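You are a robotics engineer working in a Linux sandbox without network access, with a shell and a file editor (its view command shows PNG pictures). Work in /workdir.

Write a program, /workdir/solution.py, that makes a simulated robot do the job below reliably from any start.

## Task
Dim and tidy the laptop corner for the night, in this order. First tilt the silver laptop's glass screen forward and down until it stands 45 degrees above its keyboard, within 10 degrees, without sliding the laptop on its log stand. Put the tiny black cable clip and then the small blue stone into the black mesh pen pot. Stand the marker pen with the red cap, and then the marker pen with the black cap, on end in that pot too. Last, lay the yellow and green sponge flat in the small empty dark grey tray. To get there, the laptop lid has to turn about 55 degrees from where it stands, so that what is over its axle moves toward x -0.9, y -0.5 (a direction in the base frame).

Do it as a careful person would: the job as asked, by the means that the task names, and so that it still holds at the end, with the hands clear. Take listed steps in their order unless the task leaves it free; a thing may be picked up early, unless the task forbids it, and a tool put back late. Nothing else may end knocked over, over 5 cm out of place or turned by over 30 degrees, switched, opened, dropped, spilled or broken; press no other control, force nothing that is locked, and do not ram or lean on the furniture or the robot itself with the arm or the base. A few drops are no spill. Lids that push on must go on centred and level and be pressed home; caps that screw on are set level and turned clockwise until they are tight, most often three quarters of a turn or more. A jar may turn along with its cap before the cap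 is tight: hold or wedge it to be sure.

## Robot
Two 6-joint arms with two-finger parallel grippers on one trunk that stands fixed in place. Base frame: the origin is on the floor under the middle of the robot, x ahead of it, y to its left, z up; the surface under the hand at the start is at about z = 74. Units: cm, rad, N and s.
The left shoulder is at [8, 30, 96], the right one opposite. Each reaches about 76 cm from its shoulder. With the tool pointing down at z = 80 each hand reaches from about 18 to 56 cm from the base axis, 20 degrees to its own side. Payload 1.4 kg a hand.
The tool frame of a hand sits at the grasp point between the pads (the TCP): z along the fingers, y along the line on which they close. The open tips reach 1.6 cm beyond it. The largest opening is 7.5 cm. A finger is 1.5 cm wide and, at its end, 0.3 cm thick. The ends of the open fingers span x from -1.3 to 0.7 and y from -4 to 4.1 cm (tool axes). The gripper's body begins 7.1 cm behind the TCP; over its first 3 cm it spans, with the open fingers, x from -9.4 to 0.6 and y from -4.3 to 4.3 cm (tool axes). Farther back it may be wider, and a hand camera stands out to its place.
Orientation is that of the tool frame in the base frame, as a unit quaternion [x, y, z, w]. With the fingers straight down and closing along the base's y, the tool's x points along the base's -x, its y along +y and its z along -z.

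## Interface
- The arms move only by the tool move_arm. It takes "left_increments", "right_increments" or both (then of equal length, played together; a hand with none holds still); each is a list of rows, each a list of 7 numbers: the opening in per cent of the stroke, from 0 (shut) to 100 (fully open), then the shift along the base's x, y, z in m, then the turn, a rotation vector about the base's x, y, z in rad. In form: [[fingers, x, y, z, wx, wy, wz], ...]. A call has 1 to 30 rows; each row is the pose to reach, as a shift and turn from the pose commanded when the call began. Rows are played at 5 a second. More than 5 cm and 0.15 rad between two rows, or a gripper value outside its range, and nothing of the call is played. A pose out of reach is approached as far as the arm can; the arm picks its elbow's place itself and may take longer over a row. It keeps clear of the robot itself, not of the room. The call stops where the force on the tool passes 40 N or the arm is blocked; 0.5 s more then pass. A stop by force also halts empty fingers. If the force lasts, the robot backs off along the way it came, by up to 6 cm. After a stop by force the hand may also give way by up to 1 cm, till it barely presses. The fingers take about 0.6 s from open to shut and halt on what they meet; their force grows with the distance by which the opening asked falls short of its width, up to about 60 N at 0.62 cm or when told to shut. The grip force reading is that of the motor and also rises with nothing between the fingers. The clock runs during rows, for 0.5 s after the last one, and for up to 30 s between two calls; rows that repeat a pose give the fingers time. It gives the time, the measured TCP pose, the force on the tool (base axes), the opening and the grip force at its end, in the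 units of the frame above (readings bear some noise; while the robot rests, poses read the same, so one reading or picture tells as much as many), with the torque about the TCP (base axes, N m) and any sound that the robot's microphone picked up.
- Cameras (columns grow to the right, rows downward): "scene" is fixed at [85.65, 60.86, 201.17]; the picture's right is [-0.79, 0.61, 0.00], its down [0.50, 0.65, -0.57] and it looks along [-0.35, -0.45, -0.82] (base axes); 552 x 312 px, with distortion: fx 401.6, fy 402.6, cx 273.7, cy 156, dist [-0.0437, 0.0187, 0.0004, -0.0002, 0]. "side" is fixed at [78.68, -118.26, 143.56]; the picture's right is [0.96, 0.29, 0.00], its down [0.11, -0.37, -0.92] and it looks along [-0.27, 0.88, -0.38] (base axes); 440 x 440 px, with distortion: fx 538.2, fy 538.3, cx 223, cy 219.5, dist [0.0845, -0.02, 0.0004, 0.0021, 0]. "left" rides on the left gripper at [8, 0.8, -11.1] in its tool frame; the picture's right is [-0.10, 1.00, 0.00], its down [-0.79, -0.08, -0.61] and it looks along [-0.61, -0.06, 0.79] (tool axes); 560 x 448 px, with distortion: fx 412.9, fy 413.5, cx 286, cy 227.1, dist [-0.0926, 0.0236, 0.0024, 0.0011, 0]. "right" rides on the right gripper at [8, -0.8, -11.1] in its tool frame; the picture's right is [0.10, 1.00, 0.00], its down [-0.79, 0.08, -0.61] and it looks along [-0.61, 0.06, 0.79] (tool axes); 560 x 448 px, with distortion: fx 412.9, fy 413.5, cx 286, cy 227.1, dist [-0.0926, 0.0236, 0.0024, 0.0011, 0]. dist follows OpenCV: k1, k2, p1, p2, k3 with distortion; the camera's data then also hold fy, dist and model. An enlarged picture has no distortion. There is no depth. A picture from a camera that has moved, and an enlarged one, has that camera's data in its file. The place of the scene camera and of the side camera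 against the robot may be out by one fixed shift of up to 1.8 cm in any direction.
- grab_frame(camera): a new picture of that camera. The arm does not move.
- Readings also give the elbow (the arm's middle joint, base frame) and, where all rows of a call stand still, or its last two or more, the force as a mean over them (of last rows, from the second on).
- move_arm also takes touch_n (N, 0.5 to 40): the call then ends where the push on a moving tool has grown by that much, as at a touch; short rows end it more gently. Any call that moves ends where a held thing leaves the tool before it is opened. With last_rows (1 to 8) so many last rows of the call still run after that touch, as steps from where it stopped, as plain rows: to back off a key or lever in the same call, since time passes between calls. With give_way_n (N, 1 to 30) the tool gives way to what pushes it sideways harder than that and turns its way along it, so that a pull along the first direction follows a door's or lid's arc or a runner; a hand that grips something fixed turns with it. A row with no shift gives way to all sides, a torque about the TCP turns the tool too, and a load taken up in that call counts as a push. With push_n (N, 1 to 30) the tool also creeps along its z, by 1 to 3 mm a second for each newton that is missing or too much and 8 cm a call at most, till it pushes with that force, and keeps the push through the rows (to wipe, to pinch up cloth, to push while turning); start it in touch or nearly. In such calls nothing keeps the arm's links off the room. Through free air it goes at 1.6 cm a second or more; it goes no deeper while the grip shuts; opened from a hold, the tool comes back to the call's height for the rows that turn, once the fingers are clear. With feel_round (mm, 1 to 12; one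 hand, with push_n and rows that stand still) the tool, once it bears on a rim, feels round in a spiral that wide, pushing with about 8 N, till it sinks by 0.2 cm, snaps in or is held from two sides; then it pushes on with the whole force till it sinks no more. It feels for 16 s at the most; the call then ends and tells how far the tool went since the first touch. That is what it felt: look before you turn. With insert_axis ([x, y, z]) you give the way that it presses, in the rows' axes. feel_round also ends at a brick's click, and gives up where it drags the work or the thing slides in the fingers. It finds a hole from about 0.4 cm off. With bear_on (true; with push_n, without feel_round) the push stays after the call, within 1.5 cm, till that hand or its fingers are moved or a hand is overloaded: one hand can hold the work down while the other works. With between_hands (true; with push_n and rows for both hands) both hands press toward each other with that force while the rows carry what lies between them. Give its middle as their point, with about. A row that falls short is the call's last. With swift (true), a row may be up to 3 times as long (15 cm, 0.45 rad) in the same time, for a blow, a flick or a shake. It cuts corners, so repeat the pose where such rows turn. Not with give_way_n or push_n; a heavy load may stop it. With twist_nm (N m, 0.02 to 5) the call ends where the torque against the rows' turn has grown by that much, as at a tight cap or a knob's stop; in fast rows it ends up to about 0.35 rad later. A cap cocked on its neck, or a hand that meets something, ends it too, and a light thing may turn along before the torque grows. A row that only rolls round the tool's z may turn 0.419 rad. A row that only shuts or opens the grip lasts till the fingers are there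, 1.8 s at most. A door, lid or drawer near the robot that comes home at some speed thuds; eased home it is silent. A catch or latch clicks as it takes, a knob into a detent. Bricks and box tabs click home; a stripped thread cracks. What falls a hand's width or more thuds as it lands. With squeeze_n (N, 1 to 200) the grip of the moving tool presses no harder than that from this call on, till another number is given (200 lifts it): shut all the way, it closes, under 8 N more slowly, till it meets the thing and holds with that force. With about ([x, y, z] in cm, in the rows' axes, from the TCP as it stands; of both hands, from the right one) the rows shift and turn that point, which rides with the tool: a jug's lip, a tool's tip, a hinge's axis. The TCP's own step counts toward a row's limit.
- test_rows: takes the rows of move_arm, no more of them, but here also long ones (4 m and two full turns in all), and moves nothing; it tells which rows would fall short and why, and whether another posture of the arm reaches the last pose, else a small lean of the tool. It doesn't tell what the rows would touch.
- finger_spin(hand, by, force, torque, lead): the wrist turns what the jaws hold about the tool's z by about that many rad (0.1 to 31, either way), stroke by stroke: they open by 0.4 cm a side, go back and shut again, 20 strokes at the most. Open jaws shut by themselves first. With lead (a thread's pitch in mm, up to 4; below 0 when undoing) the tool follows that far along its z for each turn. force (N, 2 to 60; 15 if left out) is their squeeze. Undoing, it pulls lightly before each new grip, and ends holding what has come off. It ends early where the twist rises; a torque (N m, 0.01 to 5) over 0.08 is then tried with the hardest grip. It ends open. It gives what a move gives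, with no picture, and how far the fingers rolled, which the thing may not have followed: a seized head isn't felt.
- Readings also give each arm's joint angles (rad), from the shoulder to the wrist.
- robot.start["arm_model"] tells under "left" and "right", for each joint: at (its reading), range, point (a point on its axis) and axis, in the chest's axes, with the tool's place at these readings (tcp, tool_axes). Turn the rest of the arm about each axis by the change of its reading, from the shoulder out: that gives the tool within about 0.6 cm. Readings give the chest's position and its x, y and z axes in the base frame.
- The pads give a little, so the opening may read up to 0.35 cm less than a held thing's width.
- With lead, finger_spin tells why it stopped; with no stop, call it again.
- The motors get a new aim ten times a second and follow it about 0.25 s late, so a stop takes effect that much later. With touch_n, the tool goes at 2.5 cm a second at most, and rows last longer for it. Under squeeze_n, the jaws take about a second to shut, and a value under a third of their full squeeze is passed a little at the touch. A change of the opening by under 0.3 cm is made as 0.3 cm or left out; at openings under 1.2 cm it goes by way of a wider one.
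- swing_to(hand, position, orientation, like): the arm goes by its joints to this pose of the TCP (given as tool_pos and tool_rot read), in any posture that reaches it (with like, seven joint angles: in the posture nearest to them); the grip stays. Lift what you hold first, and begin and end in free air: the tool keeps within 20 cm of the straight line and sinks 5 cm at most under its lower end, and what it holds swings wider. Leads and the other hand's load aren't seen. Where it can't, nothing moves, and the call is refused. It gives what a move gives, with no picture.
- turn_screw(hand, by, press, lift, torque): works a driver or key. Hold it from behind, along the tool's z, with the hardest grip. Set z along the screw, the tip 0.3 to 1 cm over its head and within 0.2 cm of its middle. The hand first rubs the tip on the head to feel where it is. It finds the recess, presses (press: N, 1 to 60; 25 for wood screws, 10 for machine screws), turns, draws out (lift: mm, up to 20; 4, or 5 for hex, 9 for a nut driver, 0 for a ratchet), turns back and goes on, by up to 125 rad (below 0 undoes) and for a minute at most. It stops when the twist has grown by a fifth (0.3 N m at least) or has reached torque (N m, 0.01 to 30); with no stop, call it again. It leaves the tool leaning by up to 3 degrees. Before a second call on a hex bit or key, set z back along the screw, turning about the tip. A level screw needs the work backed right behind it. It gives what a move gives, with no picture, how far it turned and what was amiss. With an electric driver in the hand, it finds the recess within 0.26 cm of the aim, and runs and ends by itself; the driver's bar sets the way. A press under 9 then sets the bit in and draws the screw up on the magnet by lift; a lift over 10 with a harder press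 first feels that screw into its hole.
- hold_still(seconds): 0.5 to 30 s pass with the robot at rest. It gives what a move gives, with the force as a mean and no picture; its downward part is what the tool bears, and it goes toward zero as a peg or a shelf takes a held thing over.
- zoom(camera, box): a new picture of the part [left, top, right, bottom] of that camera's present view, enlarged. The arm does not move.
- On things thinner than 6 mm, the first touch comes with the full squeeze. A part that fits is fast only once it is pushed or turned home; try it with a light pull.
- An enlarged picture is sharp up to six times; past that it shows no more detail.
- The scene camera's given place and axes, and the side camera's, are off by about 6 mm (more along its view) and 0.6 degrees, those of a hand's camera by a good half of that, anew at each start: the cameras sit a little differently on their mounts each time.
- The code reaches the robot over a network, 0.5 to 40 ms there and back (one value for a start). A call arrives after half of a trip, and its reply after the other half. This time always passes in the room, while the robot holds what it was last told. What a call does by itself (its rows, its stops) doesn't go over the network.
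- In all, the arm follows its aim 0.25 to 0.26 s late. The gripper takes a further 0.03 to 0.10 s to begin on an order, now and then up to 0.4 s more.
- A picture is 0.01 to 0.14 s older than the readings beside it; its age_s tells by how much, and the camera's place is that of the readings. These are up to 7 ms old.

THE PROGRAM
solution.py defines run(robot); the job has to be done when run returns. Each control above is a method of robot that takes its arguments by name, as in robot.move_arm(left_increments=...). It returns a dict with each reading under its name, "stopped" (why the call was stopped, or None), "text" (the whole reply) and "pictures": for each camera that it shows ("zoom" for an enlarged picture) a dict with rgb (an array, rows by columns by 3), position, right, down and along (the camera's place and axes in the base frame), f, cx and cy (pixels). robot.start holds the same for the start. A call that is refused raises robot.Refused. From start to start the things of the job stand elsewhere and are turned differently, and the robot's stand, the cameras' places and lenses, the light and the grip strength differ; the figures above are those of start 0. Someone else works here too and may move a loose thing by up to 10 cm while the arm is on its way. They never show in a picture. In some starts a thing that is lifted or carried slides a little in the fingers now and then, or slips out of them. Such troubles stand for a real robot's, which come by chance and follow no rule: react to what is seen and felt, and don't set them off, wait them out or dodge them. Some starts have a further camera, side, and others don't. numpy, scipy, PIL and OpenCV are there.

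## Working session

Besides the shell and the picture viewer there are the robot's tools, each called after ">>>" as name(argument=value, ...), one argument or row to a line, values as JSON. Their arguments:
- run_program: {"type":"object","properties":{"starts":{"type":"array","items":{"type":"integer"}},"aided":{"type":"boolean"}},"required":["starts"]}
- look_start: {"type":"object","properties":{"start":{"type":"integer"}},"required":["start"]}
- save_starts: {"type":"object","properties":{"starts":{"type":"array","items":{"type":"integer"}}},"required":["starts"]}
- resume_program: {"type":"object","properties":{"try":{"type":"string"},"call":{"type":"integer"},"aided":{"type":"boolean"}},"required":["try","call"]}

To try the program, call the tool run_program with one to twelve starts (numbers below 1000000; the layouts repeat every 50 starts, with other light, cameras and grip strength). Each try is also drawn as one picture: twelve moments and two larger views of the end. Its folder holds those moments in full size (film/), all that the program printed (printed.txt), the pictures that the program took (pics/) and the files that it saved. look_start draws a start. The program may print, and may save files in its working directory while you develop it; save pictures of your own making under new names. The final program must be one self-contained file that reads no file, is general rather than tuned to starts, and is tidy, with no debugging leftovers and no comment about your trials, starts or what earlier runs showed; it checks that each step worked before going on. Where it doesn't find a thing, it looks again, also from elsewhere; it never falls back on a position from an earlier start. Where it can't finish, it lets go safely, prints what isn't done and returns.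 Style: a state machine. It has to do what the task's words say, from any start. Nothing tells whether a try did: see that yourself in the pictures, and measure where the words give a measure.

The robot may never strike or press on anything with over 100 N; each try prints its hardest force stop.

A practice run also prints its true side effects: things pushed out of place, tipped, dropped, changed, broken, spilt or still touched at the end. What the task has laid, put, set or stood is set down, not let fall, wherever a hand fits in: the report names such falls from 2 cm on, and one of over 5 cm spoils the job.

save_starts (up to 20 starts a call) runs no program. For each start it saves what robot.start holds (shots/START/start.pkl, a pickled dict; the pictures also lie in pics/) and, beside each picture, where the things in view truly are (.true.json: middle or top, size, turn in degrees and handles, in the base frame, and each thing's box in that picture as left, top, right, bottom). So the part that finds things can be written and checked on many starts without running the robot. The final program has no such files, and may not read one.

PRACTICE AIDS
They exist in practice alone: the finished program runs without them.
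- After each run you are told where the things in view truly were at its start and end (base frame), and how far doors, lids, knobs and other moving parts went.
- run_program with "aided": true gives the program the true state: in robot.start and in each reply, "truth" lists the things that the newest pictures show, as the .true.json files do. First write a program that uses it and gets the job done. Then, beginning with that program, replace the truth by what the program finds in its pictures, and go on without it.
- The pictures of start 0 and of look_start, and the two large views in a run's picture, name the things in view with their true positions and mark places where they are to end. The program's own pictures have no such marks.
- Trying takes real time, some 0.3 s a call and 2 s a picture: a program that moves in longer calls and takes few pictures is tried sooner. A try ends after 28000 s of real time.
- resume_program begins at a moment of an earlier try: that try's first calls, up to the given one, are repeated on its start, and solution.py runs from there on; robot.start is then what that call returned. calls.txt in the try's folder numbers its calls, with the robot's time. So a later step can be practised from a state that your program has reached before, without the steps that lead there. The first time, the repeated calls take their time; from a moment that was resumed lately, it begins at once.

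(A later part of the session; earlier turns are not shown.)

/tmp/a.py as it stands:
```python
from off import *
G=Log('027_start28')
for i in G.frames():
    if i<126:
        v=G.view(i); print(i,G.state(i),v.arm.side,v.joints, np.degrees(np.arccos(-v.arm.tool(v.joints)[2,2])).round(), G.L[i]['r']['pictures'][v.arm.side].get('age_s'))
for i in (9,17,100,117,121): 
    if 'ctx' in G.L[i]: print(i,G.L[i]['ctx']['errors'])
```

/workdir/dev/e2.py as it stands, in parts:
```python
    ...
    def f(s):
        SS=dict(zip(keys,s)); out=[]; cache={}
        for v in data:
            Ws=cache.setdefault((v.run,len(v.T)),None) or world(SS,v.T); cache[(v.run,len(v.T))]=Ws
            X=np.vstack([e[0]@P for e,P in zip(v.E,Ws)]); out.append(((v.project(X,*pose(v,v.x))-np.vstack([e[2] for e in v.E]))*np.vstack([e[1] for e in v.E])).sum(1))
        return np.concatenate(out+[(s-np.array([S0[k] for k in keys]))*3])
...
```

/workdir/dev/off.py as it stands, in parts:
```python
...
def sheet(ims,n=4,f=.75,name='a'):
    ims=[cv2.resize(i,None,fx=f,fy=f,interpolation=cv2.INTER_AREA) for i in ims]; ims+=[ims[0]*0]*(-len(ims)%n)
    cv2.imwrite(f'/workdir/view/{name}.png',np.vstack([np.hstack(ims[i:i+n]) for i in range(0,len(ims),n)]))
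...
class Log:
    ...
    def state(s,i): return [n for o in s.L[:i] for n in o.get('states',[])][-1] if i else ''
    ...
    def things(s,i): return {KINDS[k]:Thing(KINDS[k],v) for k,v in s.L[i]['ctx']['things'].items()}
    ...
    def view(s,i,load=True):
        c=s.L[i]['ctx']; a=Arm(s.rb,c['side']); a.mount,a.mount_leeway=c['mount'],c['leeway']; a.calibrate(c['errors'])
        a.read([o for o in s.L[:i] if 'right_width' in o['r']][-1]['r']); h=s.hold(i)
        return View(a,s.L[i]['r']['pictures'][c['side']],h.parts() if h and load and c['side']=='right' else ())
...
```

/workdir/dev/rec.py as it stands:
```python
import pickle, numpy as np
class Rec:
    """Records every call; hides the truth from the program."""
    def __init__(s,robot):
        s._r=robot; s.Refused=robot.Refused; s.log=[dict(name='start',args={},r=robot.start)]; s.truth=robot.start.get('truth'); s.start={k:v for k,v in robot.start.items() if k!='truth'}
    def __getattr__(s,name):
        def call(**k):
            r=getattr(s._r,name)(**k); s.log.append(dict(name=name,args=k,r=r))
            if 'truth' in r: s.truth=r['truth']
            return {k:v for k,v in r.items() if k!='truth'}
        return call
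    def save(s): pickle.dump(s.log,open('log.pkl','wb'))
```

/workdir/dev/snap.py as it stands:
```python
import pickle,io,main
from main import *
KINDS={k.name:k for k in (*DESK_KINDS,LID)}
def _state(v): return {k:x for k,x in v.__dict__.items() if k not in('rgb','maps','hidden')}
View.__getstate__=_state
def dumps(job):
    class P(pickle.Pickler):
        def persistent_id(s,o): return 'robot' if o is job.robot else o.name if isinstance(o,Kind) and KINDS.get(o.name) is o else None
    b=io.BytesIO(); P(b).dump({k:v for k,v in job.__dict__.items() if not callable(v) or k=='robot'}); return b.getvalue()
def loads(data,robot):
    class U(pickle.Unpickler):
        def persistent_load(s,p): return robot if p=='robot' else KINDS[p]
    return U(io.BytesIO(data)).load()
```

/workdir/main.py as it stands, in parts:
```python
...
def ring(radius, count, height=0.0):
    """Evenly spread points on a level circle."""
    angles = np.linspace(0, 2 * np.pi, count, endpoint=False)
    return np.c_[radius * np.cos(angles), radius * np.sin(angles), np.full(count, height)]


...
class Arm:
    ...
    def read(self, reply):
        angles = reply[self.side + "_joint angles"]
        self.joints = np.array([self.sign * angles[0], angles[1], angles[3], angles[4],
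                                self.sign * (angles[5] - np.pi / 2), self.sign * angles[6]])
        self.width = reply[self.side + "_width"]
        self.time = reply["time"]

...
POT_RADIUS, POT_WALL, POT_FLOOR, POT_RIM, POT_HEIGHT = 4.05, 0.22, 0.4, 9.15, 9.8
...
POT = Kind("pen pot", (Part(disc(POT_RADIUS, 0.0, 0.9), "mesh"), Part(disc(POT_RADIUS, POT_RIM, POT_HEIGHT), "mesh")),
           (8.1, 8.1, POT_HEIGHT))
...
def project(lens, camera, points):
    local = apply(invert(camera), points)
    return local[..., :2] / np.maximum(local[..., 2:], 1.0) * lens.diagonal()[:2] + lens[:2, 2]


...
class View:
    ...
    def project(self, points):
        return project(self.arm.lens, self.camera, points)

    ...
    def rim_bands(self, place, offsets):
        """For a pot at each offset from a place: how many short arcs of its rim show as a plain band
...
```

```bash
cd /workdir; cat src/p5_plans.py
```

```text
# ------------------------------------------------------------------------------------ plans

CLUTTER_HEIGHT = 6.5                 # taken for whatever stands on the desk and is not known
AMPLE = 2.5                          # more clearance than this is no better
HOVER = 6.0
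HOOK = (FINGER_EDGE, 0, -1.5)        # the point of the fingers that draws the lid


@dataclass
class Hold:
    """A thing in the hand: its pose in tool axes and, for a marker, which end is its foot."""
    kind: Kind
    pose: np.ndarray
    foot: int = 0
    width: float = 0.0

    def __post_init__(self):
        """The fingers centre what they grip, and square it up if it is long."""
        inside = (0, 0, self.kind.size[2] / 2)
        middle, side = apply(self.pose, inside), self.pose[:3, 1]
        if self.kind in (*MARKERS, SPONGE):
            self.pose = turn(*np.cross(side, (0, np.sign(side[1]), 0))) @ self.pose
        self.pose = placed(self.pose, middle * [1, 0, 1], inside)

    def parts(self):
        return [apply(self.pose, part.points) for part in self.kind.parts]

    def ends(self):
        """A marker's foot and head in tool axes."""
        return apply(self.pose, [(end * MARKER_END, 0, MARKER_AXIS) for end in (self.foot, -self.foot)])

    def spheres(self):
        length, width, height = self.kind.size
        radius = min(width, height) / 2
        xs = np.linspace(radius - length / 2, length / 2 - radius, int(length / radius) - 1)
        points = list(product(xs, {radius - width / 2, width / 2 - radius}, (height / 2,)))
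        return np.c_[apply(self.pose, points), np.full(len(points), radius)]


def find_held(view, tool, hold):
    """The hold of a marker as the other hand's camera shows it, or None. It may have turned between the fingers."""
    grip = np.array([apply(invert(hold.pose), (0, 0, 0))[0], 0, MARKER_AXIS])
    kind = replace(hold.kind, parts=tuple(replace(part, points=part.points - grip) for part in hold.kind.parts))
    camera, view.camera = view.camera, invert(tool @ hold.pose @ shift(*grip)) @ view.camera
    leeway = np.array([0.7, 0.5, 0.7, 0.04, 0.1])
    fits = [refine(Thing(kind, (x, 0, 0, 0, pitch), "tone"), [view], (12, 7, 4), leeway)
            for x in (0, -0.9, 0.9) for pitch in np.arange(-7, 8) * 0.09]
    quality, best = max(((edge_match(marker, [view]) - np.abs(marker.state) @ (0.03, 0.03, 0.03, 0, 0.1), marker)
                         for marker in fits), key=lambda fit: fit[0])
    view.camera = camera
    print("held", round(quality, 2), best.state)
    return replace(hold, pose=hold.pose @ shift(*grip) @ best.pose @ shift(*-grip)) if quality > 0.4 else None


def resting(kind, pose):
    return Thing(kind, (*pose[:2, 3], DESK, np.arctan2(pose[1, 0], pose[0, 0]), 0))


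@dataclass
class Plan:
    """A pose for the tool, how good it is and how far the fingers are open there."""
    score: float
    pose: np.ndarray
    opening: float = 0.0
    hold: Hold = None
    heading: float = 0.0             # for a marker, the way in which the hand faces ...
    way: list = None                 # ... and its foot's places, from the pot's middle, with its directions there


def best_of(plans):
    return max(filter(None, plans), key=lambda plan: plan.score, default=None)


def outside(excess):
    """The signed distance from a box, given by how much a point exceeds it along each axis."""
    return np.linalg.norm(np.maximum(excess, 0), axis=-1) + np.minimum(excess.max(axis=-1), 0)


class Room:
    """Everything that an arm and its load have to keep clear of."""

    def __init__(self, scene, arm, hold=None, ignore=()):
        self.arm, self.scene = arm, scene
        self.load = hold.spheres() if hold else np.zeros((0, 4))
        self.pot = scene.things.get(POT)
        boxes = [(shift(-5, 0, 76), (36, 100, 20))]
        for kind, thing in scene.things.items():
            if kind is LID:
                level = shift(*thing.state[:3]) @ turn(z=thing.state[3])
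                boxes.append((level @ shift(10.5, 0, -5.2), (24.5, LID_WIDTH + 1, 11)))
                if kind not in ignore:
                    boxes.append((thing.pose @ shift(x=LID_LENGTH / 2), (LID_LENGTH + 0.5, LID_WIDTH + 0.5, 1.4)))
            elif kind is not POT and kind not in ignore:
                boxes.append((thing.pose @ shift(z=kind.size[2] / 2), kind.size))
        self.boxes = np.array([invert(pose)[:3] for pose, _ in boxes])
        self.halves = np.array([size for _, size in boxes]) / 2
        other = next(other for other in scene.arms if other is not arm)
        fingers = [(*apply(other.tool(), (x, y * other.width, z)), radius)
                   for x, z, radius in ((-0.5, 0, 1.8), (-2.5, -4, 3.3)) for y in (-0.5, 0.5)]
        markers = [(*point + self.pot.state[:3], MARKER_RADIUS) for points in scene.standing.values() for point in points]
        self.spheres = np.r_[other.skin(other.joints, other.width)[-25:], fingers + markers]

    def distances(self, points):
        """How far each point is from the nearest thing, the desk's top aside."""
        local = np.einsum("bij,pj->pbi", self.boxes[..., :3], points) + self.boxes[..., 3]
        distances = [outside(np.abs(local) - self.halves).min(axis=1),
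                     outside(np.c_[self.scene.from_clutter(points), points[:, 2] - DESK - CLUTTER_HEIGHT]),
                     (np.linalg.norm(points[:, None] - self.spheres[:, :3], axis=2) - self.spheres[:, 3]).min(axis=1)]
        if self.pot:
            radius = np.linalg.norm(points[:, :2] - self.pot.state[:2], axis=1)
            wall = np.abs(radius - POT_RADIUS + POT_WALL / 2) - POT_WALL / 2
            distances.append(outside(np.c_[wall, points[:, 2] - DESK - POT_HEIGHT]))
        return np.min(distances, axis=0)

    def clearance(self, joints, width, landing=False):
        """The least gap round the arm and its load. On landing, load and fingertips may meet the desk."""
        skin = self.arm.skin(joints, width)
        hand = skin[:-7]
        column = np.linalg.norm(hand[:, :2] - self.arm.base[:2], axis=1) - hand[:, 3] - 5.0
        if not landing:
            skin = np.r_[skin, np.c_[apply(self.arm.tool(joints), self.load[:, :3]), self.load[:, 3]]]
        above = skin[:, 2] - skin[:, 3] - DESK + (skin[:, 3] < 1.3) * (AMPLE if landing else 0)
        return min((self.distances(skin[:, :3]) - skin[:, 3]).min(), above.min(), column.min())

    def gap(self, poses, width, landing=False):
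        """The least clearance in these poses, up to what is ample; below 0 if one is out of reach."""
        gap = AMPLE
        for pose in poses:
            joints = self.arm.solve(pose)
            if joints is None or gap < 0:
                return -99.0
            limit = np.minimum(joints - JOINT_LOW, JOINT_HIGH - joints).min()
            gap = min(gap, 30 * limit, self.clearance(joints, width, landing))
        return gap

    def route(self, goal, width):
        """A joint path to the goal that keeps clear of everything."""
        arm = self.arm

        def raised(joints, height):
            pose = arm.tool(joints)
            inward = -toward(joints[0])
            options = (arm.solve(shift(*(height * share * UP + back * inward)) @ pose)
                       for share in (1, 0.5) for back in (0, 4, 8))
            return next((option for option in options if option is not None), joints)

        def margin(path):
            steps = [arm.joints] + arm.subdivide(arm.joints, path, 2.5)
            gaps = np.array([self.clearance(joints, width) for joints in steps])
            count = np.arange(len(steps))
            needed = np.minimum(np.minimum(gaps[0] + 0.5 * count, gaps[-1] + 0.5 * count[::-1]), AMPLE + 1)
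            return (gaps - needed).min() + 0.4

        hubs = [arm.solve(placed(pointing(0, tilt), arm.base + (x, 0, 4))) for x, tilt in ((28, 0.3), (32, 0.9))]
        paths = [[goal]] + [[raised(arm.joints, height), *hub, raised(goal, height), goal]
                            for hub in ([], hubs[:1], hubs[1:]) for height in (4, 9, 15)]
        best = (-np.inf, None)
        for path in paths:
            best = max(best, (margin(path), path), key=lambda option: option[0])
            if best[0] >= 0:
                break
        if best[0] < -2.0:
            raise Setback("there is no clear way")
        return best[1]

    def distrust(self, pose):
        """What a pose loses by being like those that have failed."""
        steps = [difference(pose, failed) for failed in self.scene.failures]
        return sum(2 * np.exp(-np.linalg.norm(step[:3]) / 2 - np.linalg.norm(step[3:]) / 0.3) for step in steps)

    def bearing(self, point):
        return np.arctan2(*(point[:2] - self.arm.base[:2])[::-1])


def share_in_view(arm, pose, hidden, points):
    """The share of these points that the camera would show in a pose of the tool."""
    return np.mean(sample(hidden, project(arm.lens, pose @ arm.camera_mount(), points), outside=1) == 0)


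def viewpoints(room, thing, width, load=(), like=None):
    """Poses from which the hand's camera sees a thing well, the best first; if possible, turned like a given one."""
    arm, corners = room.arm, apply(thing.pose, thing.kind.points)
    hidden, mount, middle = hand_mask(arm, width, load), arm.camera_mount(), corners.mean(axis=0)
    turns = [(pointing(room.bearing(middle) + turned, tilt), 2 + abs(turned))
             for turned in (0, -0.5, 0.5, -1.0, 1.0) for tilt in (-0.15, 0.05, 0.25, 0.45)]
    plans = []
    for (pose, cost), distance, pixel in product(turns + ([] if like is None else [(like, 0)]), (23, 28, 34, 41),
                                                 ((286, 100), (286, 135), (130, 120), (440, 120))):
        ray = np.linalg.solve(arm.lens, (*pixel, 1))
        pose = placed(pose, middle, apply(mount, distance * ray / np.linalg.norm(ray)))
        shown = share_in_view(arm, pose, hidden, corners)
        if shown < 0.7 or room.gap([pose], width) < AMPLE:
            continue
        sight = np.linspace(middle, apply(pose, mount[:3, 3]), 12)[1:7]
        blocked = thing.kind is not POT and room.distances(sight + [0, 0, 1.5]).min() < 1.5
        plans.append(Plan(20 * shown - 0.1 * distance - cost - abs(pixel[0] - 286) / 200 - 5 * blocked, pose))
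    poses = []
    for plan in sorted(plans, key=lambda plan: -plan.score):
        if all(np.linalg.norm((plan.pose @ mount - pose @ mount)[:2, 3]) > 11 for pose in poses):
            poses.append(plan.pose)
    return poses


def watchpoints(room, tool, hold):
    """Poses from which a hand's camera sees, from the side, the other hand hold a marker over the pot."""
    arm, pot = room.arm, room.pot
    points = np.r_[pot.state[:3] + ring(5, 8, POT_HEIGHT), pot.state[:3] + ring(4, 4), np.linspace(*apply(tool, hold.ends()), 6)]
    hidden, mount = hand_mask(arm, STROKE), arm.camera_mount()
    middle, plans = pot.state[:3] + (POT_HEIGHT + 2) * UP, []
    for heading, tilt, distance, row in product(np.arange(-1.6, -0.1, 0.2), (0.2, 0.35, 0.5, 0.65), (27, 32, 38, 45), (150, 190)):
        ray = np.linalg.solve(arm.lens, (286, row, 1))
        pose = placed(pointing(heading, tilt), middle, apply(mount, distance * ray / np.linalg.norm(ray)))
        shown = share_in_view(arm, pose, hidden, points)
        if shown < 0.85 or room.gap([pose, shift(z=3) @ pose, shift(y=-2) @ pose], STROKE) < AMPLE:
            continue
        eye = apply(pose, mount[:3, 3])
        blocked = np.mean((room.distances(np.linspace(points[:-1], eye, 16)[4:].reshape(-1, 3)) < 1).reshape(12, -1).any(axis=0))
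        sight = (middle - eye) / distance
        sideways = abs(sight @ tool[:3, 1]) / np.linalg.norm(sight[:2])
        plans.append(Plan(10 * (shown - blocked) + 5 * sideways - 0.07 * distance - 4 * abs(sight[2] + 0.6), pose))
    return [plan.pose for plan in sorted(plans, key=lambda plan: -plan.score)]


def pinch(spot, heading, tilt, lean, tip_height, opening):
    """The pose whose fingers close on a spot, with their lowest corner this high above the desk."""
    pose = turn(z=heading) @ turn(x=lean) @ pointing(0, tilt)
    tips = DESK + tip_height + FINGER_EDGE * abs(np.sin(tilt)) + opening / 2 * abs(np.sin(lean))
    return placed(pose, spot, (0, 0, TIP - (spot[2] - tips) / -pose[2, 2]))


def grasps(room, thing):
    """The ways to take a thing from the desk."""
    kind, yaw = thing.kind, thing.state[3]
    if kind in MARKERS:
        ways = [((end * (MARKER_END - 1.9), 0, MARKER_AXIS), yaw + (end < 0) * np.pi, -end, 0.2 * (end < 0))
                for end in (1, -1)]
        ways += [((0, 0, MARKER_AXIS), yaw + turned, 0, 0) for turned in (0, np.pi)]
        tip_height, openings = 0.1, (4.6, 3.5)
    elif kind is SPONGE:
        ways = [((x, 0, 2.3), yaw + turned, 0, 0.3 * abs(x)) for x in (0, -2, 2) for turned in (0, np.pi)]
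        tip_height, openings = 1.6, (STROKE,)
    elif kind is STONE:
        ways = [((0, 0, 1.2), yaw + turned, 0, 0.8 * abs(np.sin(turned))) for turned in np.arange(12) * np.pi / 6]
        tip_height, openings = 0.3, (5.6, 4.8)
    else:
        ways = [((0, 0, 0.7), yaw + turned, 0, 0.5 * abs(np.sin(turned))) for turned in np.arange(4) * np.pi / 2]
        tip_height, openings = 0.15, (4.6, 3.8)
    plans = []
    for (spot, heading, foot, cost), tilt, lean, opening in product(
            ways, (-0.42, -0.28, -0.14, 0, 0.14, 0.28, 0.42, 0.6), (0,) if kind is SPONGE else (0, -0.2, 0.2), openings):
        pose = pinch(apply(thing.pose, spot), heading, tilt, lean, thing.state[2] - DESK + tip_height, opening)
        gap = room.gap([pose, shift(z=HOVER) @ pose], opening, landing=True)
        if gap > 0:
            cost += 0.3 * (openings[0] - opening) + 5 * abs(lean) + (0 if kind in MARKERS else 1.5 * abs(tilt))
            cost += 0.2 * abs(wrapped(heading - room.bearing(thing.state)))
            cost += room.distrust(pose)
            plans.append(Plan(gap - cost, pose, opening, Hold(kind, invert(pose) @ thing.pose, foot, kind.size[1])))
    return sorted(plans, key=lambda plan: -plan.score)


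def plan_lowering(room, hold):
    """The pose that holds a small thing as deep in the pot as the fingers can go and open. The far side
    is best: it leaves the near side of the floor to the markers."""
    rim, opening = np.r_[room.pot.state[:2], DESK + POT_HEIGHT], hold.width + 0.7
    options = product((0, -0.3, 0.3), (0.25, 0.4, 0.55, 0.7, 0.85), np.arange(0.5, 4.1, 0.5), (0, 0.6, 1.2, 1.8))
    best = None
    for score, turned, tilt, depth, far in sorted(((o[2] + 1.3 * o[3] - abs(o[0]), *o) for o in options), reverse=True):
        if best and best.score > score + 8:
            break
        heading = room.bearing(rim) + turned
        pose = placed(pointing(heading, tilt), rim - depth * UP + far * toward(heading), (0, 0, TIP))
        gap = room.gap([pose, shift(z=depth + 3) @ pose], opening)
        if gap > 0.3:
            best = best_of((best, Plan(score + 10 * min(gap, 0.8) - room.distrust(pose), pose, opening)))
    return best


def floor_room(scene, spots):
    """How much room a marker's foot has at these spots of the pot's floor."""
    taken = [(*spot, 1.75 if kind is STONE else 1.3) for kind, spot in scene.lying.items()]
    taken += [(*points[0, :2], MARKER_RADIUS + 0.3) for points in scene.standing.values()]
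    taken = np.array(taken + [(*spot, 0.6) for spot in scene.blocked] + [(99, 99, 0)])
    return (np.linalg.norm(spots[:, None, :2] - taken[:, :2], axis=2) - taken[:, 2]).min(axis=1) - MARKER_RADIUS


def landings(scene, bearing):
    """Spots by the pot's wall at which a marker's foot may come down, with their scores. The first
    marker leaves a good spot to the second, if it can a nearer one."""
    spots = ring(2.8, 24, POT_FLOOR)
    free = floor_room(scene, spots)
    scores = 4 * np.tanh(1.2 * free + 0.25)
    if not scene.standing:
        left = np.minimum(free, np.linalg.norm(0.42 * spots[:, None, :2] - spots[:, :2], axis=2) - 2.6)
        second = (4 * np.tanh(1.2 * left + 0.25) - 0.15 * spots @ toward(bearing)).max(axis=1)
        scores += second - second.max()
    return zip(spots, scores)


def beside_marker(scene, way):
    """The least gap, up to what is enough, between a marker on its way and one that stands in the pot."""
    swept = np.array([foot + np.linspace(0, 1.4, 12)[:, None] * lean for foot, lean in way]).reshape(-1, 1, 3)
    gaps = [np.linalg.norm(swept - other, axis=-1).min() - 2 * MARKER_RADIUS for other in scene.standing.values()]
    return min(gaps + [1.0])


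def ways_in(scene, spot):
    """The ways, with their scores, on which a marker's foot goes from over the rim to a spot of the floor."""
    heights = (5.4, 4.2, 2.4, 0.6, -1.3) if scene.standing else (3.0, 1.8, 0.6, -1.3)
    for entry, share in product(np.r_[ring(2.1, 12, POT_HEIGHT), ring(1.1, 6, POT_HEIGHT)], (0.5, 0.8)):
        gate, lean = entry * [share, share, 1], entry - spot
        places = [gate + height * UP for height in heights] + [(entry + spot) / 2 + 1.2 * UP]
        way = [(place, lean) for place in places + [spot + height * UP for height in (3.2, 1.3, 0)]]
        past = min([np.linalg.norm((gate - other[-1])[:2]) - 3.1 for other in scene.standing.values()] + [0])
        if np.linalg.norm(lean[:2]) < 3.6:
            cost = 2 * np.linalg.norm(gate[:2]) * (share - 0.5) + 0.4 * np.linalg.norm((entry - 0.4 * spot)[:2])
            yield 3 * (beside_marker(scene, way[3:]) + past) - cost, way


def ways_up(scene, spot, bearing):
    """The ways, with their scores, on which a marker's foot slides inward from a spot and its head goes toward
    the rim. It leans a little, so that it comes to rest on the rim; the first leans away from the robot."""
    for inward, turned in product((0.42, 0.65), (1.0, -1.0, 1.5, -1.5, 2.1, -2.1, np.pi)):
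        foot, rest = spot * [inward, inward, 1], apply(turn(z=turned), spot * [0.85, 0.85, 0])
        lean = rest + POT_HEIGHT * UP - foot
        way = [(foot + 0.4 * UP, lean), (foot, lean)]
        cost = 1.2 * np.linalg.norm(lean[:2]) + 3 * inward - min(floor_room(scene, foot[None])[0] + 0.3, 0)
        yield 3 * beside_marker(scene, way) - cost + (0 if scene.standing else 0.3 * rest @ toward(bearing)), way


def standing_pose(hold, heading, foot, lean):
    """The pose that holds a marker with its foot at a place and its head in a direction from there."""
    ends = hold.ends()
    axis = (ends[1] - ends[0]) / (2 * MARKER_END)
    pose = pointing(heading, np.arctan2(-axis[0], -axis[2]))
    return placed(turn(*np.cross(pose[:3, :3] @ axis, lean / np.linalg.norm(lean))) @ pose, foot, ends[0])


def plan_standing(scene, room, hold):
    """The way on which a marker goes to a free spot of the pot's floor and is set upright there."""
    middle, opening = room.pot.state[:3], hold.width + 1.6
    bearing = room.bearing(middle)

    def first_clear(ways, heading, steps):
        for score, way in ways:
            poses = (standing_pose(hold, heading, middle + way[step][0], way[step][1]) for step in steps)
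            gap = room.gap(poses, opening, landing=True)
            if gap > 0.25:
                return score + 2 * min(gap, 1.0), way
        return -np.inf, None

    options = []
    for spot, score in landings(scene, bearing):
        inward, upward = (sorted(ways, key=lambda way: -way[0])[:10]
                          for ways in (ways_in(scene, spot), ways_up(scene, spot, bearing)))
        options += [(score - 0.5 * abs(turned), inward, upward, bearing + turned) for turned in (0, -0.35, 0.35, -0.7, 0.7)]
    best = None
    for score, inward, upward, heading in sorted(options, key=lambda o: -(o[0] + o[1][0][0] + o[2][0][0]))[:60]:
        if best and best.score > score + inward[0][0] + upward[0][0] + 3.2:
            break
        up_score, way_up = first_clear(upward, heading, (-1,))
        in_score, way_in = first_clear(inward if way_up else (), heading, (-1, 0, -5, -3))
        if way_in:
            pose = standing_pose(hold, heading, middle + way_in[-1][0], way_in[-1][1])
            score += in_score + up_score - room.distrust(pose)
            best = best_of((best, Plan(score, pose, opening, heading=heading, way=way_in + way_up)))
    return best


def plan_laying(room, hold, tray):
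    """The pose that lays the sponge in the tray. Where the arm must lean to reach it, the near edge lands first."""
    near = np.sign(apply(invert(tray.pose), room.arm.base)[1])
    edge = near * SPONGE.size[1] / 2
    plans = []
    for turned, lean, along in product((0, np.pi), (0, 0.1, 0.2, 0.3, 0.4), (0, -0.7, 0.7)):
        rest = shift(along, edge - 0.6 * near * lean, TRAY_FLOOR) @ turn(x=-near * lean) @ shift(y=-edge) @ turn(z=turned)
        pose = tray.pose @ rest @ invert(hold.pose)
        gap = room.gap([pose, shift(z=HOVER) @ pose], STROKE, landing=True)
        if gap > 0.3:
            plans.append(Plan(min(gap, 1.5) - 6 * lean - 0.7 * abs(along) - room.distrust(pose), pose, STROKE))
    return best_of(plans)


def plan_placing(scene, arm, hold):
    """The pose that takes a held thing to where it belongs, or None."""
    if hold.kind is SPONGE:
        return plan_laying(Room(scene, arm, hold, (SPONGE, TRAY)), hold, scene.things[TRAY])
    room = Room(scene, arm, hold, (hold.kind,))
    if hold.kind in MARKERS:
        return plan_standing(scene, room, hold) if hold.foot else None
    return plan_lowering(room, hold)


def plan_grasp(scene, arm, thing):
    """The best way to take a thing, and whether the thing can then be placed without taking it anew."""
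    in_tray = scene.things[TRAY].covers(thing.state[:3], 0)
    options = grasps(Room(scene, arm, ignore=(thing.kind, TRAY if in_tray else None)), thing)
    if thing.kind in (CLIP, STONE) or not options:
        return next(iter(options), None), True
    firsts = {}
    for option in options:
        firsts.setdefault(tuple(np.round(option.hold.pose[[0, 0, 2], [3, 0, 0]] * [0.5, 1, 10])), option)
    pairs = ((option, plan_placing(scene, arm, option.hold)) for option in firsts.values())
    direct = best_of(islice((replace(option, score=option.score + placing.score) for option, placing in pairs if placing), 5))
    return (direct, True) if direct else (options[0], False)


def plan_setting_down(room, hold, count=12):
    """Poses that put a held thing back on a bare part of the desk, lying as it lay before."""
    plans = []
    for x, y, yaw in product(np.arange(29, 48, 3), np.arange(-45, -10, 3), np.arange(8) * np.pi / 4):
        rest = shift(x, y, DESK + 0.1) @ turn(z=yaw)
        pose = rest @ invert(hold.pose)
        spheres = hold.spheres()
        free = (room.distances(apply(pose, spheres[:, :3])) - spheres[:, 3]).min()
        if free > 1.5:
            plans.append(Plan(min(free, 4.0) - 0.05 * np.hypot(x - 36, y + 28), pose, hold.width + 1.6))
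    plans.sort(key=lambda plan: -plan.score)
    reachable = (plan for plan in plans if room.gap([plan.pose, shift(z=HOVER) @ plan.pose], plan.opening, True) > 1)
    return list(islice(reachable, count))


def plan_tilting(room, lid, angle):
    """Poses in which a finger's straight edge hooks over the lid's top edge and draws it to an angle."""
    plans = []
    for along, turned, tilt in product((0, -5), (0, -0.15, -0.3), np.arange(0.5, 1.2, 0.1)):
        poses = []
        for share in np.linspace(0, 1, 14):
            now = (lid.state[4] + 3 * DEG) * (1 - share) + angle * share
            edge = apply(thing_pose(np.r_[lid.state[:4], now]), (LID_LENGTH, along, 0.3))
            pose = pointing(lid.state[3] + np.pi + turned, tilt * (1 - share) + 0.8 * share)
            poses.append(placed(pose, edge, HOOK))
        poses = [shift(z=4.5) @ poses[0], *poses, shift(z=5) @ poses[-1]]
        if room.gap(poses, 0) >= AMPLE:
            plans.append((tilt + 0.02 * abs(along) + 0.3 * abs(turned), poses))
    return min(plans, key=lambda plan: plan[0], default=(0, None))[1]
```

```bash
cd /workdir/dev; python3 -c "
exec(open('/tmp/a.py').read())"; cat ed.py
```

```text
3 survey right [0.07 0.07 1.84 0.84 0.03 0.06] 23.0 0.049
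5 survey right [ 0.1   0.18  1.54  1.24 -0.37 -1.06] 24.0 0.026
7 survey right [-0.31  0.19  1.65  1.36  0.09 -1.1 ] 6.0 0.046
9 survey right [-0.58 -0.18  2.08  1.15 -0.28 -1.27] 17.0 0.022
11 survey right [ 0.04 -0.2   2.03  1.3   0.01 -0.15] 1.0 0.043
13 survey right [ 0.81  0.09  1.74  1.33 -0.    0.51] 1.0 0.034
15 survey right [ 0.23 -0.03  1.76  1.36  0.09  0.93] 6.0 0.026
17 survey right [ 0.18 -0.06  1.78  1.32  0.29  1.27] 17.0 0.018
20 find_lid right [-0.1  -0.88  2.3   0.75 -0.77 -0.52] 63.0 0.02
22 find_lid right [ 0.69 -0.81  2.75 -0.07 -0.19 -0.08] 68.0 0.048
24 find_lid left [ 0.13 -0.82  2.58  0.38  0.11  0.07] 57.0 0.046
26 find_lid left [-0.62 -0.7   2.13  1.19 -0.71 -0.8 ] 52.0 0.054
37 check_lid right [ 0.26 -0.83  2.74 -0.03 -0.49 -0.2 ] 70.0 0.036
39 search right [0.87 0.03 1.8  1.24 0.02 0.57] 1.0 0.027
41 search right [-0.62 -0.26  2.14  1.08 -0.28 -1.29] 17.0 0.035
44 approach right [0.17 0.36 1.92 0.79 0.01 1.84] 0.0 0.034
46 approach right [0.15 0.45 1.95 0.65 0.01 1.76] 0.0 0.029
53 aim right [ 0.13  0.77  1.09  0.76 -0.1  -0.17] 25.0 0.037
55 put_in right [0.34 0.81 1.17 0.36 0.01 0.01] 40.0 0.026
63 check_pot right [0.33 0.96 0.65 1.19 0.   0.  ] 15.0 0.044
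65 check_pot right [0.55 1.07 0.53 1.28 0.42 1.19] 26.0 0.032
68 approach right [ 0.89  0.9   1.04  1.11  0.   -1.19] 0.0 0.031
70 approach right [ 0.91  0.92  1.1   1.02  0.01 -1.17] 0.0 0.03
77 aim right [ 0.14  0.81  1.02  0.78 -0.05 -0.15] 25.0 0.034
79 put_in right [0.34 0.76 1.24 0.33 0.02 0.01] 40.0 0.04
87 check_pot right [0.33 0.94 0.68 1.17 0.01 0.01] 15.0 0.041
89 check_pot right [0.55 1.05 0.56 1.26 0.42 1.19] 25.0 0.033
91 approach right [ 0.4   0.47  1.82  0.72 -0.13  1.78] 8.0 0.025
93 approach right [ 0.21  0.52  1.87  0.66 -0.14  1.61] 8.0 0.041
100 aim right [ 0.12  0.79  1.05  0.77 -0.1  -0.18] 25.0 0.047
103 offer left [-0.45  0.53  1.26  0.81  0.25  0.28] 37.0 0.05
117 check_pot right [ 0.31  0.98  0.6   1.21  0.   -0.01] 14.0 0.021
119 check_pot right [0.48 0.57 1.16 0.94 0.28 0.63] 26.0 0.05
121 search right [ 0.11  0.09  1.65  1.12 -0.35 -1.05] 23.0 0.041
123 search right [-0.65 -0.24  2.13  1.09 -0.29 -1.33] 18.0 0.021
125 search right [ 0.06 -0.01  1.92  0.75  0.03  0.06] 22.0 0.03
9 [0. 0. 0. 0. 0. 0. 0. 0. 0. 0. 0. 0. 0. 0. 0. 0. 0. 0. 0. 0. 0.]
17 [0. 0. 0. 0. 0. 0. 0. 0. 0. 0. 0. 0. 0. 0. 0. 0. 0. 0. 0. 0. 0.]
100 [ 0.32  0.65  1.21  1.68 -0.15 -0.05  0.    0.35  0.2   0.7   0.16  0.   -0.09  0.49  0.67  0.94 -0.66 -0.01 -0.37  0.59 -0.68]
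117 [ 0.69  0.6   1.24  1.66 -0.16 -0.06  0.    0.3   0.22  0.79  0.15  0.   -0.17  0.99  0.76  0.91 -0.61  0.02 -0.38  0.58 -0.58]
121 [ 0.69  0.6   1.24  1.66 -0.16 -0.06  0.    0.3   0.22  0.79  0.15  0.   -0.17  0.99  0.76  0.91 -0.61  0.02 -0.38  0.58 -0.58]
G,A,V,S,P,J=('/workdir/src/'+n for n in('p1_geometry.py','p2_arm.py','p3_vision.py','p4_scene.py','p5_plans.py','p6_job.py'))
def sub(f,a,b,n=1):
    s=open(f).read(); assert s.count(a)>=1,(f,a); open(f,'w').write(s.replace(a,b,n))
def between(f,a,b,new):
    s=open(f).read(); i=s.index(a); j=s.index(b,i+1); open(f,'w').write(s[:i]+new+s[j:])
```

```bash
cd /workdir/dev; cat > t44.py <<'E'
from off import *
ims=[]
for a in sys.argv[1:]:
    d,i=a.split(':'); i=int(i); G=Log(d); v=G.view(i); t=G.things(i)[POT]
    u=v.project(t.state[:3]+[0,0,6]); k=2.2; size=520
    M=np.array([[k,0,size/2-k*u[0]],[0,k,size/2-k*u[1]]]); im=np.clip(255*(v.rgb[:,:,::-1]/255)**.6*1.1,0,255).astype(np.uint8)
    im=cv2.warpAffine(im,M,(size,size),flags=cv2.INTER_CUBIC); f=lambda p:p@M[:,:2].T+M[:,2]
    for z in (0,POT_HEIGHT):
        for p in f(v.project(t.state[:3]+ring(POT_RADIUS,24,z))): cv2.circle(im,tuple(p.round().astype(int).tolist()),2,(0,255,255),-1)
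    b,s=v.rim_bands(t.state[:3],np.zeros((1,3))); print(a,b,s)
    ims.append(im)
sheet(ims,3,1)
E
python3 t44.py 027_start28:87 027_start28:117 027_start28:119
```

```text
027_start28:87 [6.31] [24]
027_start28:117 [1.95] [24]
027_start28:119 [1.2] [24]
```

View /workdir/view/a.png

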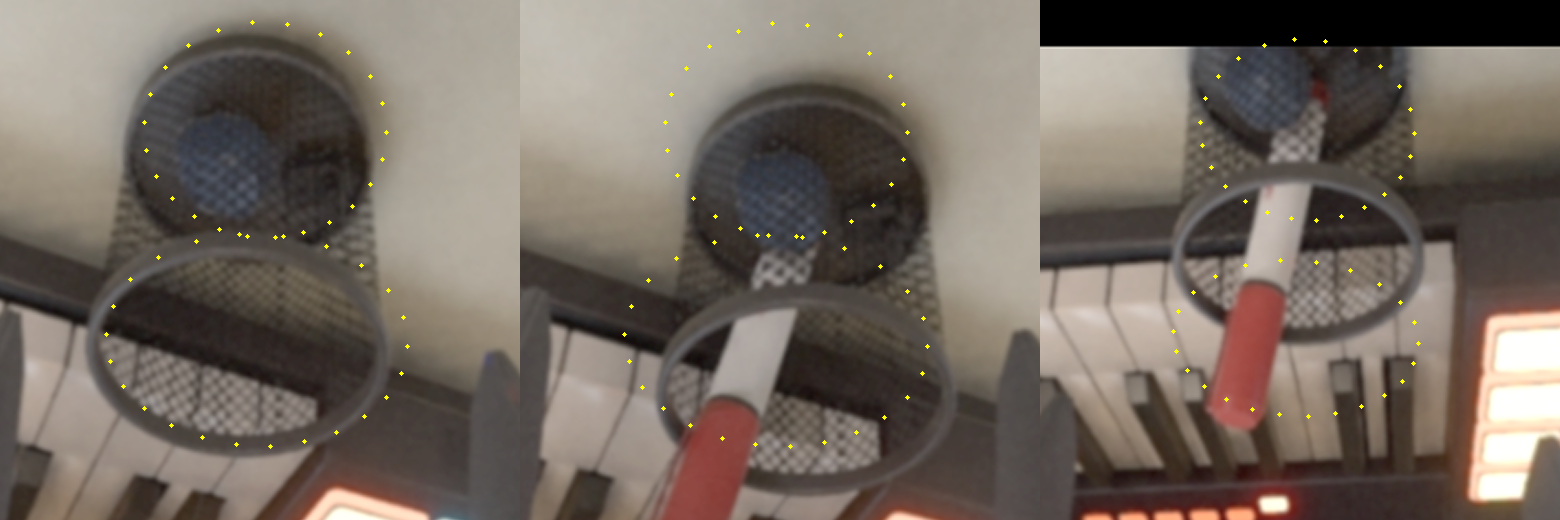

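```bash
cd /workdir/dev; cat wrap.py; ls; cat $(ls -t x*.py | head -1)
```

```text
import sys,time,traceback,pickle,os,json,zlib; sys.path[:0]=['/workdir','/workdir/dev']
import numpy as np, main
from main import *
from rec import Rec
import snap
np.set_printoptions(precision=2,suppress=True,linewidth=170)
RESUME=None
STOP=None
EXP=None
def run(robot):
    import resource; print({k:v for k,v in os.environ.items() if 'THREAD' in k},cv2.getNumThreads()); cv2.setNumThreads(1); R=Rec(robot); t0=time.process_time(); first=None
    if RESUME:
        first,data=pickle.load(open(f'/workdir/runs/{RESUME[0]}/snaps.pkl','rb'))[RESUME[1]][0]
        job=Job.__new__(Job); R.log[0]['origin']=RESUME
        job.__dict__.update(Job(Rec(type('R',(),dict(Refused=robot.Refused,start=pickle.load(open(f'/workdir/runs/{RESUME[0]}/start.pkl','rb')))))).__dict__)
        job.__dict__.update(snap.loads(zlib.decompress(data),R)); job.survey=lambda:State[(RESUME[2] or first).upper()]
        R.log[0]['r']={**{k:v for k,v in pickle.load(open(f'/workdir/runs/{RESUME[0]}/start.pkl','rb')).items() if k=='pictures'},**R.log[0]['r']}
        pickle.dump(pickle.load(open(f'/workdir/runs/{RESUME[0]}/start.pkl','rb')),open('start.pkl','wb'))
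    else: job=Job(R); pickle.dump(robot.start,open('start.pkl','wb'))
    snaps={}; base=RESUME[1] if RESUME else 0
    def traced(name):
        f=getattr(job,name)
        def g():
            if name==STOP or STOP=='sponge' and job.todo[:1]==[SPONGE]: job.todo=[]; return State.DONE
            print(f'[{base+len(R.log)-1} t{job.right.time:.0f}] {name}',end=' ' if QUIET else '\n')
            snaps.setdefault(base+len(R.log)-1,[]).append((name,zlib.compress(snap.dumps(job),1)))
            R.log[-1].setdefault('states',[]).append(name); return f()
        setattr(job,name,g)
    QUIET=True
    for s in State:
        if s is not State.DONE: traced(s.name.lower())
    look=job.look
    def look2(arm):
        v=look(arm); h=job.hold
        R.log[-1]['ctx']=dict(side=arm.side,errors=arm.errors.copy(),mount=arm.mount,leeway=arm.mount_leeway,hold=h and (h.kind.name,h.pose,h.foot,h.width),tool=job.right.tool(),rwidth=job.right.width,watching=job.watching,things={k.name:t.state.copy() for k,t in job.scene.things.items()})
        return v
    job.look=look2
    if EXP: exec(open("/workdir/dev/"+EXP).read(),dict(globals(),job=job))
    out=sys.stdout; sys.stdout=open('trace.txt','w')
    try: job.run()
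    except Exception: print(traceback.format_exc())
    finally: sys.stdout.close(); sys.stdout=out; print(''.join(l[l.find('Setback'):] if 'Setback' in l else l for l in open('trace.txt') if 'Setback' in l or 'Not done' in l or 'Error' in l),end=''); print('cpu',round(time.process_time()-t0),'calls',len(R.log),'MB',resource.getrusage(0).ru_maxrss>>10); R.save(); pickle.dump(snaps,open('snaps.pkl','wb'))
__pycache__
calls.py
e0.py
e1.py
e2.py
e3.py
e4.py
e5.py
ed.py
ev.py
fits.pkl
lib.py
off.py
pics.py
rec.py
snap.py
src_v1
summ.py
t1.py
t10.py
t11.py
t12.py
t13.py
t14.py
t15.py
t16.py
t17.py
t18.py
t19.py
t2.py
t20.py
t21.py
t22.py
t23.py
t24.py
t25.py
t26.py
t27.py
t28.py
t29.py
t3.py
t30.py
t31.py
t32.py
t33.py
t34.py
t35.py
t36.py
t37.py
t38.py
t39.py
t4.py
t40.py
t41.py
t42.py
t43.py
t44.py
t5.py
t6.py
t7.py
t8.py
t9.py
tr.py
vis.py
wrap.py
x1.py
x2.py
x3.py
# sponge release trials in the tray, with the truth
import main
def truth(n): return [t for o in job.robot.log[::-1] for t in o['r'].get('truth',[]) if t['name']==n and 'centre' in t][0]
job.tilt_lid=lambda:(job.go(job.left,REST['left']),job.todo.__setitem__(slice(None),[SPONGE]),State.APPROACH)[-1]
def lay():
    a=job.right; plan=plan_placing(job.scene,a,job.hold); job.go(a,shift(z=HOVER)@plan.pose,TRAY)
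    y=plan.pose[:3,1]*[1,1,0]; y/=np.linalg.norm(y); x=np.cross(y,UP); rel=lambda:(np.array(truth('sponge')['centre'])-truth('parts tray')['centre']).round(1)
    print('lean',round(np.arcsin(plan.pose[2,1]),2),'y',y); tray0=np.array(truth('parts tray')['centre'])
    for n,up in enumerate([.9]*14+[0]*14):
        P=shift(*(np.array(truth('parts tray')['centre'])-tray0)*[1,1,0])@plan.pose
        if n:
            Q=shift(*rel()*[1,1,0])@shift(x=.3)@P
            a.descend(down_to(Q,3,1.7),within=.3); a.grip(0,squeeze_n=2); a.grip(0); a.slide(shift(z=3)@Q,pace=1.5)
        w=a.width
        a.descend(down_to(P,1.7),within=.3); t0=a.tool()[:3,3]
        if up: a.slide(shift(z=up)@a.tool(),pace=.5)
        t1=a.tool()[:3,3]; ra=rel()
        a.grip(STROKE); r0=rel()
        a.slide(shift(z=2.8)@a.tool(),pace=1.5); r1=rel()
        print('\nT',n,up,'w',w,(t1-t0).round(1),ra,r0,r1,'hand',(a.tool()[:3,3]-t1).round(1),end=' ')
        for how in ('squeeze','along','twist','deep','shake'):
            if rel()[2]<1.5: break
            if how=='squeeze':
                a.slide(placed(P,t0+.6*UP),pace=1.5); a.grip(0,squeeze_n=2); a.grip(STROKE)
            if how=='along':
                a.slide(placed(P,t0+.5*UP),pace=1.5); a.slide(placed(P,t0+.5*UP+2.5*x),pace=1.5)
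            if how=='twist':
                a.slide(placed(P,t0+.8*UP),pace=1.5); a.slide(placed(turn(z=.3)@P,t0+.8*UP),pace=1.5)
            if how=='deep':
                a.slide(placed(P,t0),pace=1.5); a.slide(placed(P,t0+1.2*y),pace=1.5)
            if how=='shake':
                a.slide(placed(P,t0+1*UP),pace=1.5); a.play([shift(z=6)@a.nominal(a.joints)]*3,swift=True); print(how,rel(),end=' ')
            else: a.slide(shift(z=2.8)@a.tool(),pace=1.5); print(how,rel(),end=' ')
        if rel()[2]>1.5: break
    job.todo=[]; return State.DONE
job.lay=lay
```

```bash
cd /workdir/dev; python3 - <<'E'
from off import *
G=Log('027_start28')
for i in (84,86,88,114,116,118,120):
    o=G.L[i]
    if o['name']!='move_arm' or 'right_increments' not in o['args']: continue
    rows=np.array(o['args']['right_increments']); print(i,len(rows),o['r']['time'],o['r']['right_ft_force'],o['r']['right_ft_torque'])
    if i in (116,118): print(rows[:,1:]*[100,100,100,1,1,1]); print(o['r']['text'])
E
```

```text
84 10 224.0 [0.0, -0.4, -2.5] [0.01, -0.05, -0.02]
86 15 231.3 [-11.3, -3.0, -3.5] [0.05, -0.06, -0.05]
88 15 235.1 [5.8, 2.8, 0.9] [0.04, 0.07, 0.06]
114 10 305.1 [-0.5, 0.3, -2.6] [0.01, -0.04, -0.05]
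116 25 318.4 [-9.3, -4.1, -3.4] [0.1, -0.05, 0.0]
[[  0.     0.     0.    -0.    -0.     0.  ]
 [  0.03   0.01   2.01  -0.     0.     0.  ]
 [ -0.06  -0.01   4.03  -0.     0.     0.  ]
 [  0.26   0.52   2.06  -0.03   0.08  -0.  ]
 [  0.46   0.76   1.37  -0.06   0.15  -0.  ]
 [  0.49   0.97   0.76  -0.09   0.21  -0.  ]
 [  0.37   1.14   0.23  -0.12   0.28   0.  ]
 [  0.09   1.27  -0.21  -0.15   0.34   0.  ]
 [ -0.34   1.35  -0.56  -0.18   0.4    0.01]
 [ -0.91   1.39  -0.81  -0.21   0.47   0.01]
 [ -1.63   1.39  -0.97  -0.25   0.53   0.02]
 [ -2.48   1.34  -1.02  -0.28   0.59   0.03]
 [ -3.45   1.25  -0.96  -0.31   0.65   0.03]
 [ -4.55   1.1   -0.8   -0.35   0.72   0.04]
 [ -5.75   0.91  -0.53  -0.38   0.78   0.05]
 [ -7.07   0.66  -0.15  -0.42   0.84   0.06]
 [ -8.47   0.38   0.35  -0.46   0.9    0.07]
 [ -9.97   0.04   0.95  -0.49   0.96   0.08]
 [-11.54  -0.34   1.66  -0.53   1.02   0.1 ]
 [-10.14   0.04   0.42  -0.53   1.02   0.1 ]
 [ -8.87   0.39  -0.93  -0.53   1.02   0.1 ]
 [ -8.05   0.6   -1.94  -0.53   1.02   0.1 ]
 [ -7.72   0.69  -2.38  -0.53   1.02   0.09]
 [ -7.72   0.69  -2.38  -0.53   1.02   0.09]
 [ -7.72   0.69  -2.38  -0.53   1.02   0.09]]
time: 318.4
left_tool_pos: [24.58, 47.13, 97.61]
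left_tool_rot: [-0.348, 0.934, -0.002, 0.075]
left_ft_force: [2.2, 0.6, 1.1]
left_mean force: [1.36, 0.57, 0.93]
left_ft_torque: [0.01, 0.0, 0.03]
left_width: 7.5
left_finger_force: 0.1
left_joint angles: [-0.777, -0.031, 0.0, 1.857, 1.18, 1.506, -0.059]
left_elbow: [6.79, 30.82, 122.39]
right_tool_pos: [56.06, -14.14, 92.16]
right_tool_rot: [-0.155, 0.973, 0.024, 0.169]
right_ft_force: [-9.3, -4.1, -3.4]
right_mean force: [-11.31, -4.11, -4.09]
right_ft_torque: [0.1, -0.05, 0.0]
right_width: 7.5
right_finger_force: 0.0
right_joint angles: [0.309, 0.984, 0.0, 0.602, 1.213, 1.574, -0.009]
right_elbow: [28.82, -22.72, 110.61]
right joints allow a turn about the tool's z of: [2.094, -2.094]
chest position: [0.02, 0.03, 96.01]
chest axes: [[1.0, 0.0, 0.0], [0.0, 1.0, 0.0], [0.0, 0.0, 1.0]]
118 10 321.1 [6.8, 3.7, 3.5] [-0.01, 0.08, 0.05]
[[ 0.03  0.24  0.72  0.01 -0.02 -0.  ]
 [-0.79  1.24  1.58  0.01 -0.04 -0.09]
 [-1.68  2.18  2.37  0.02 -0.07 -0.18]
 [-2.65  3.05  3.09  0.03 -0.1  -0.26]
 [-3.67  3.82  3.76  0.04 -0.13 -0.35]
 [-4.75  4.51  4.36  0.06 -0.16 -0.43]
 [-5.54  4.93  4.74  0.08 -0.19 -0.49]
 [-5.88  5.09  4.89  0.09 -0.2  -0.52]
 [-5.88  5.09  4.89  0.09 -0.2  -0.52]
 [-5.88  5.09  4.89  0.09 -0.2  -0.52]]
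time: 321.1
left_tool_pos: [24.58, 47.12, 97.61]
left_tool_rot: [-0.348, 0.935, -0.002, 0.074]
left_ft_force: [1.5, 1.3, 1.4]
left_mean force: [1.39, 0.87, 0.88]
left_ft_torque: [0.05, 0.0, 0.07]
left_width: 7.5
left_finger_force: 0.1
left_joint angles: [-0.777, -0.031, 0.0, 1.859, 1.18, 1.506, -0.059]
left_elbow: [6.79, 30.82, 122.39]
right_tool_pos: [50.6, -9.03, 97.16]
right_tool_rot: [0.102, 0.958, 0.007, 0.27]
right_ft_force: [6.8, 3.7, 3.5]
right_mean force: [7.15, 3.66, 3.34]
right_ft_torque: [-0.01, 0.08, 0.05]
right_width: 7.5
right_finger_force: 0.1
right_joint angles: [0.482, 0.571, 0.0, 1.162, 0.935, 1.852, 0.627]
right_elbow: [20.39, -22.51, 118.2]
right joints allow a turn about the tool's z of: [1.396, -2.793]
chest position: [0.02, 0.03, 96.01]
chest axes: [[1.0, 0.0, 0.0], [0.0, 1.0, 0.0], [0.0, 0.0, 1.0]]
120 19 325.9 [3.0, 0.8, 1.6] [-0.06, -0.09, -0.06]
```

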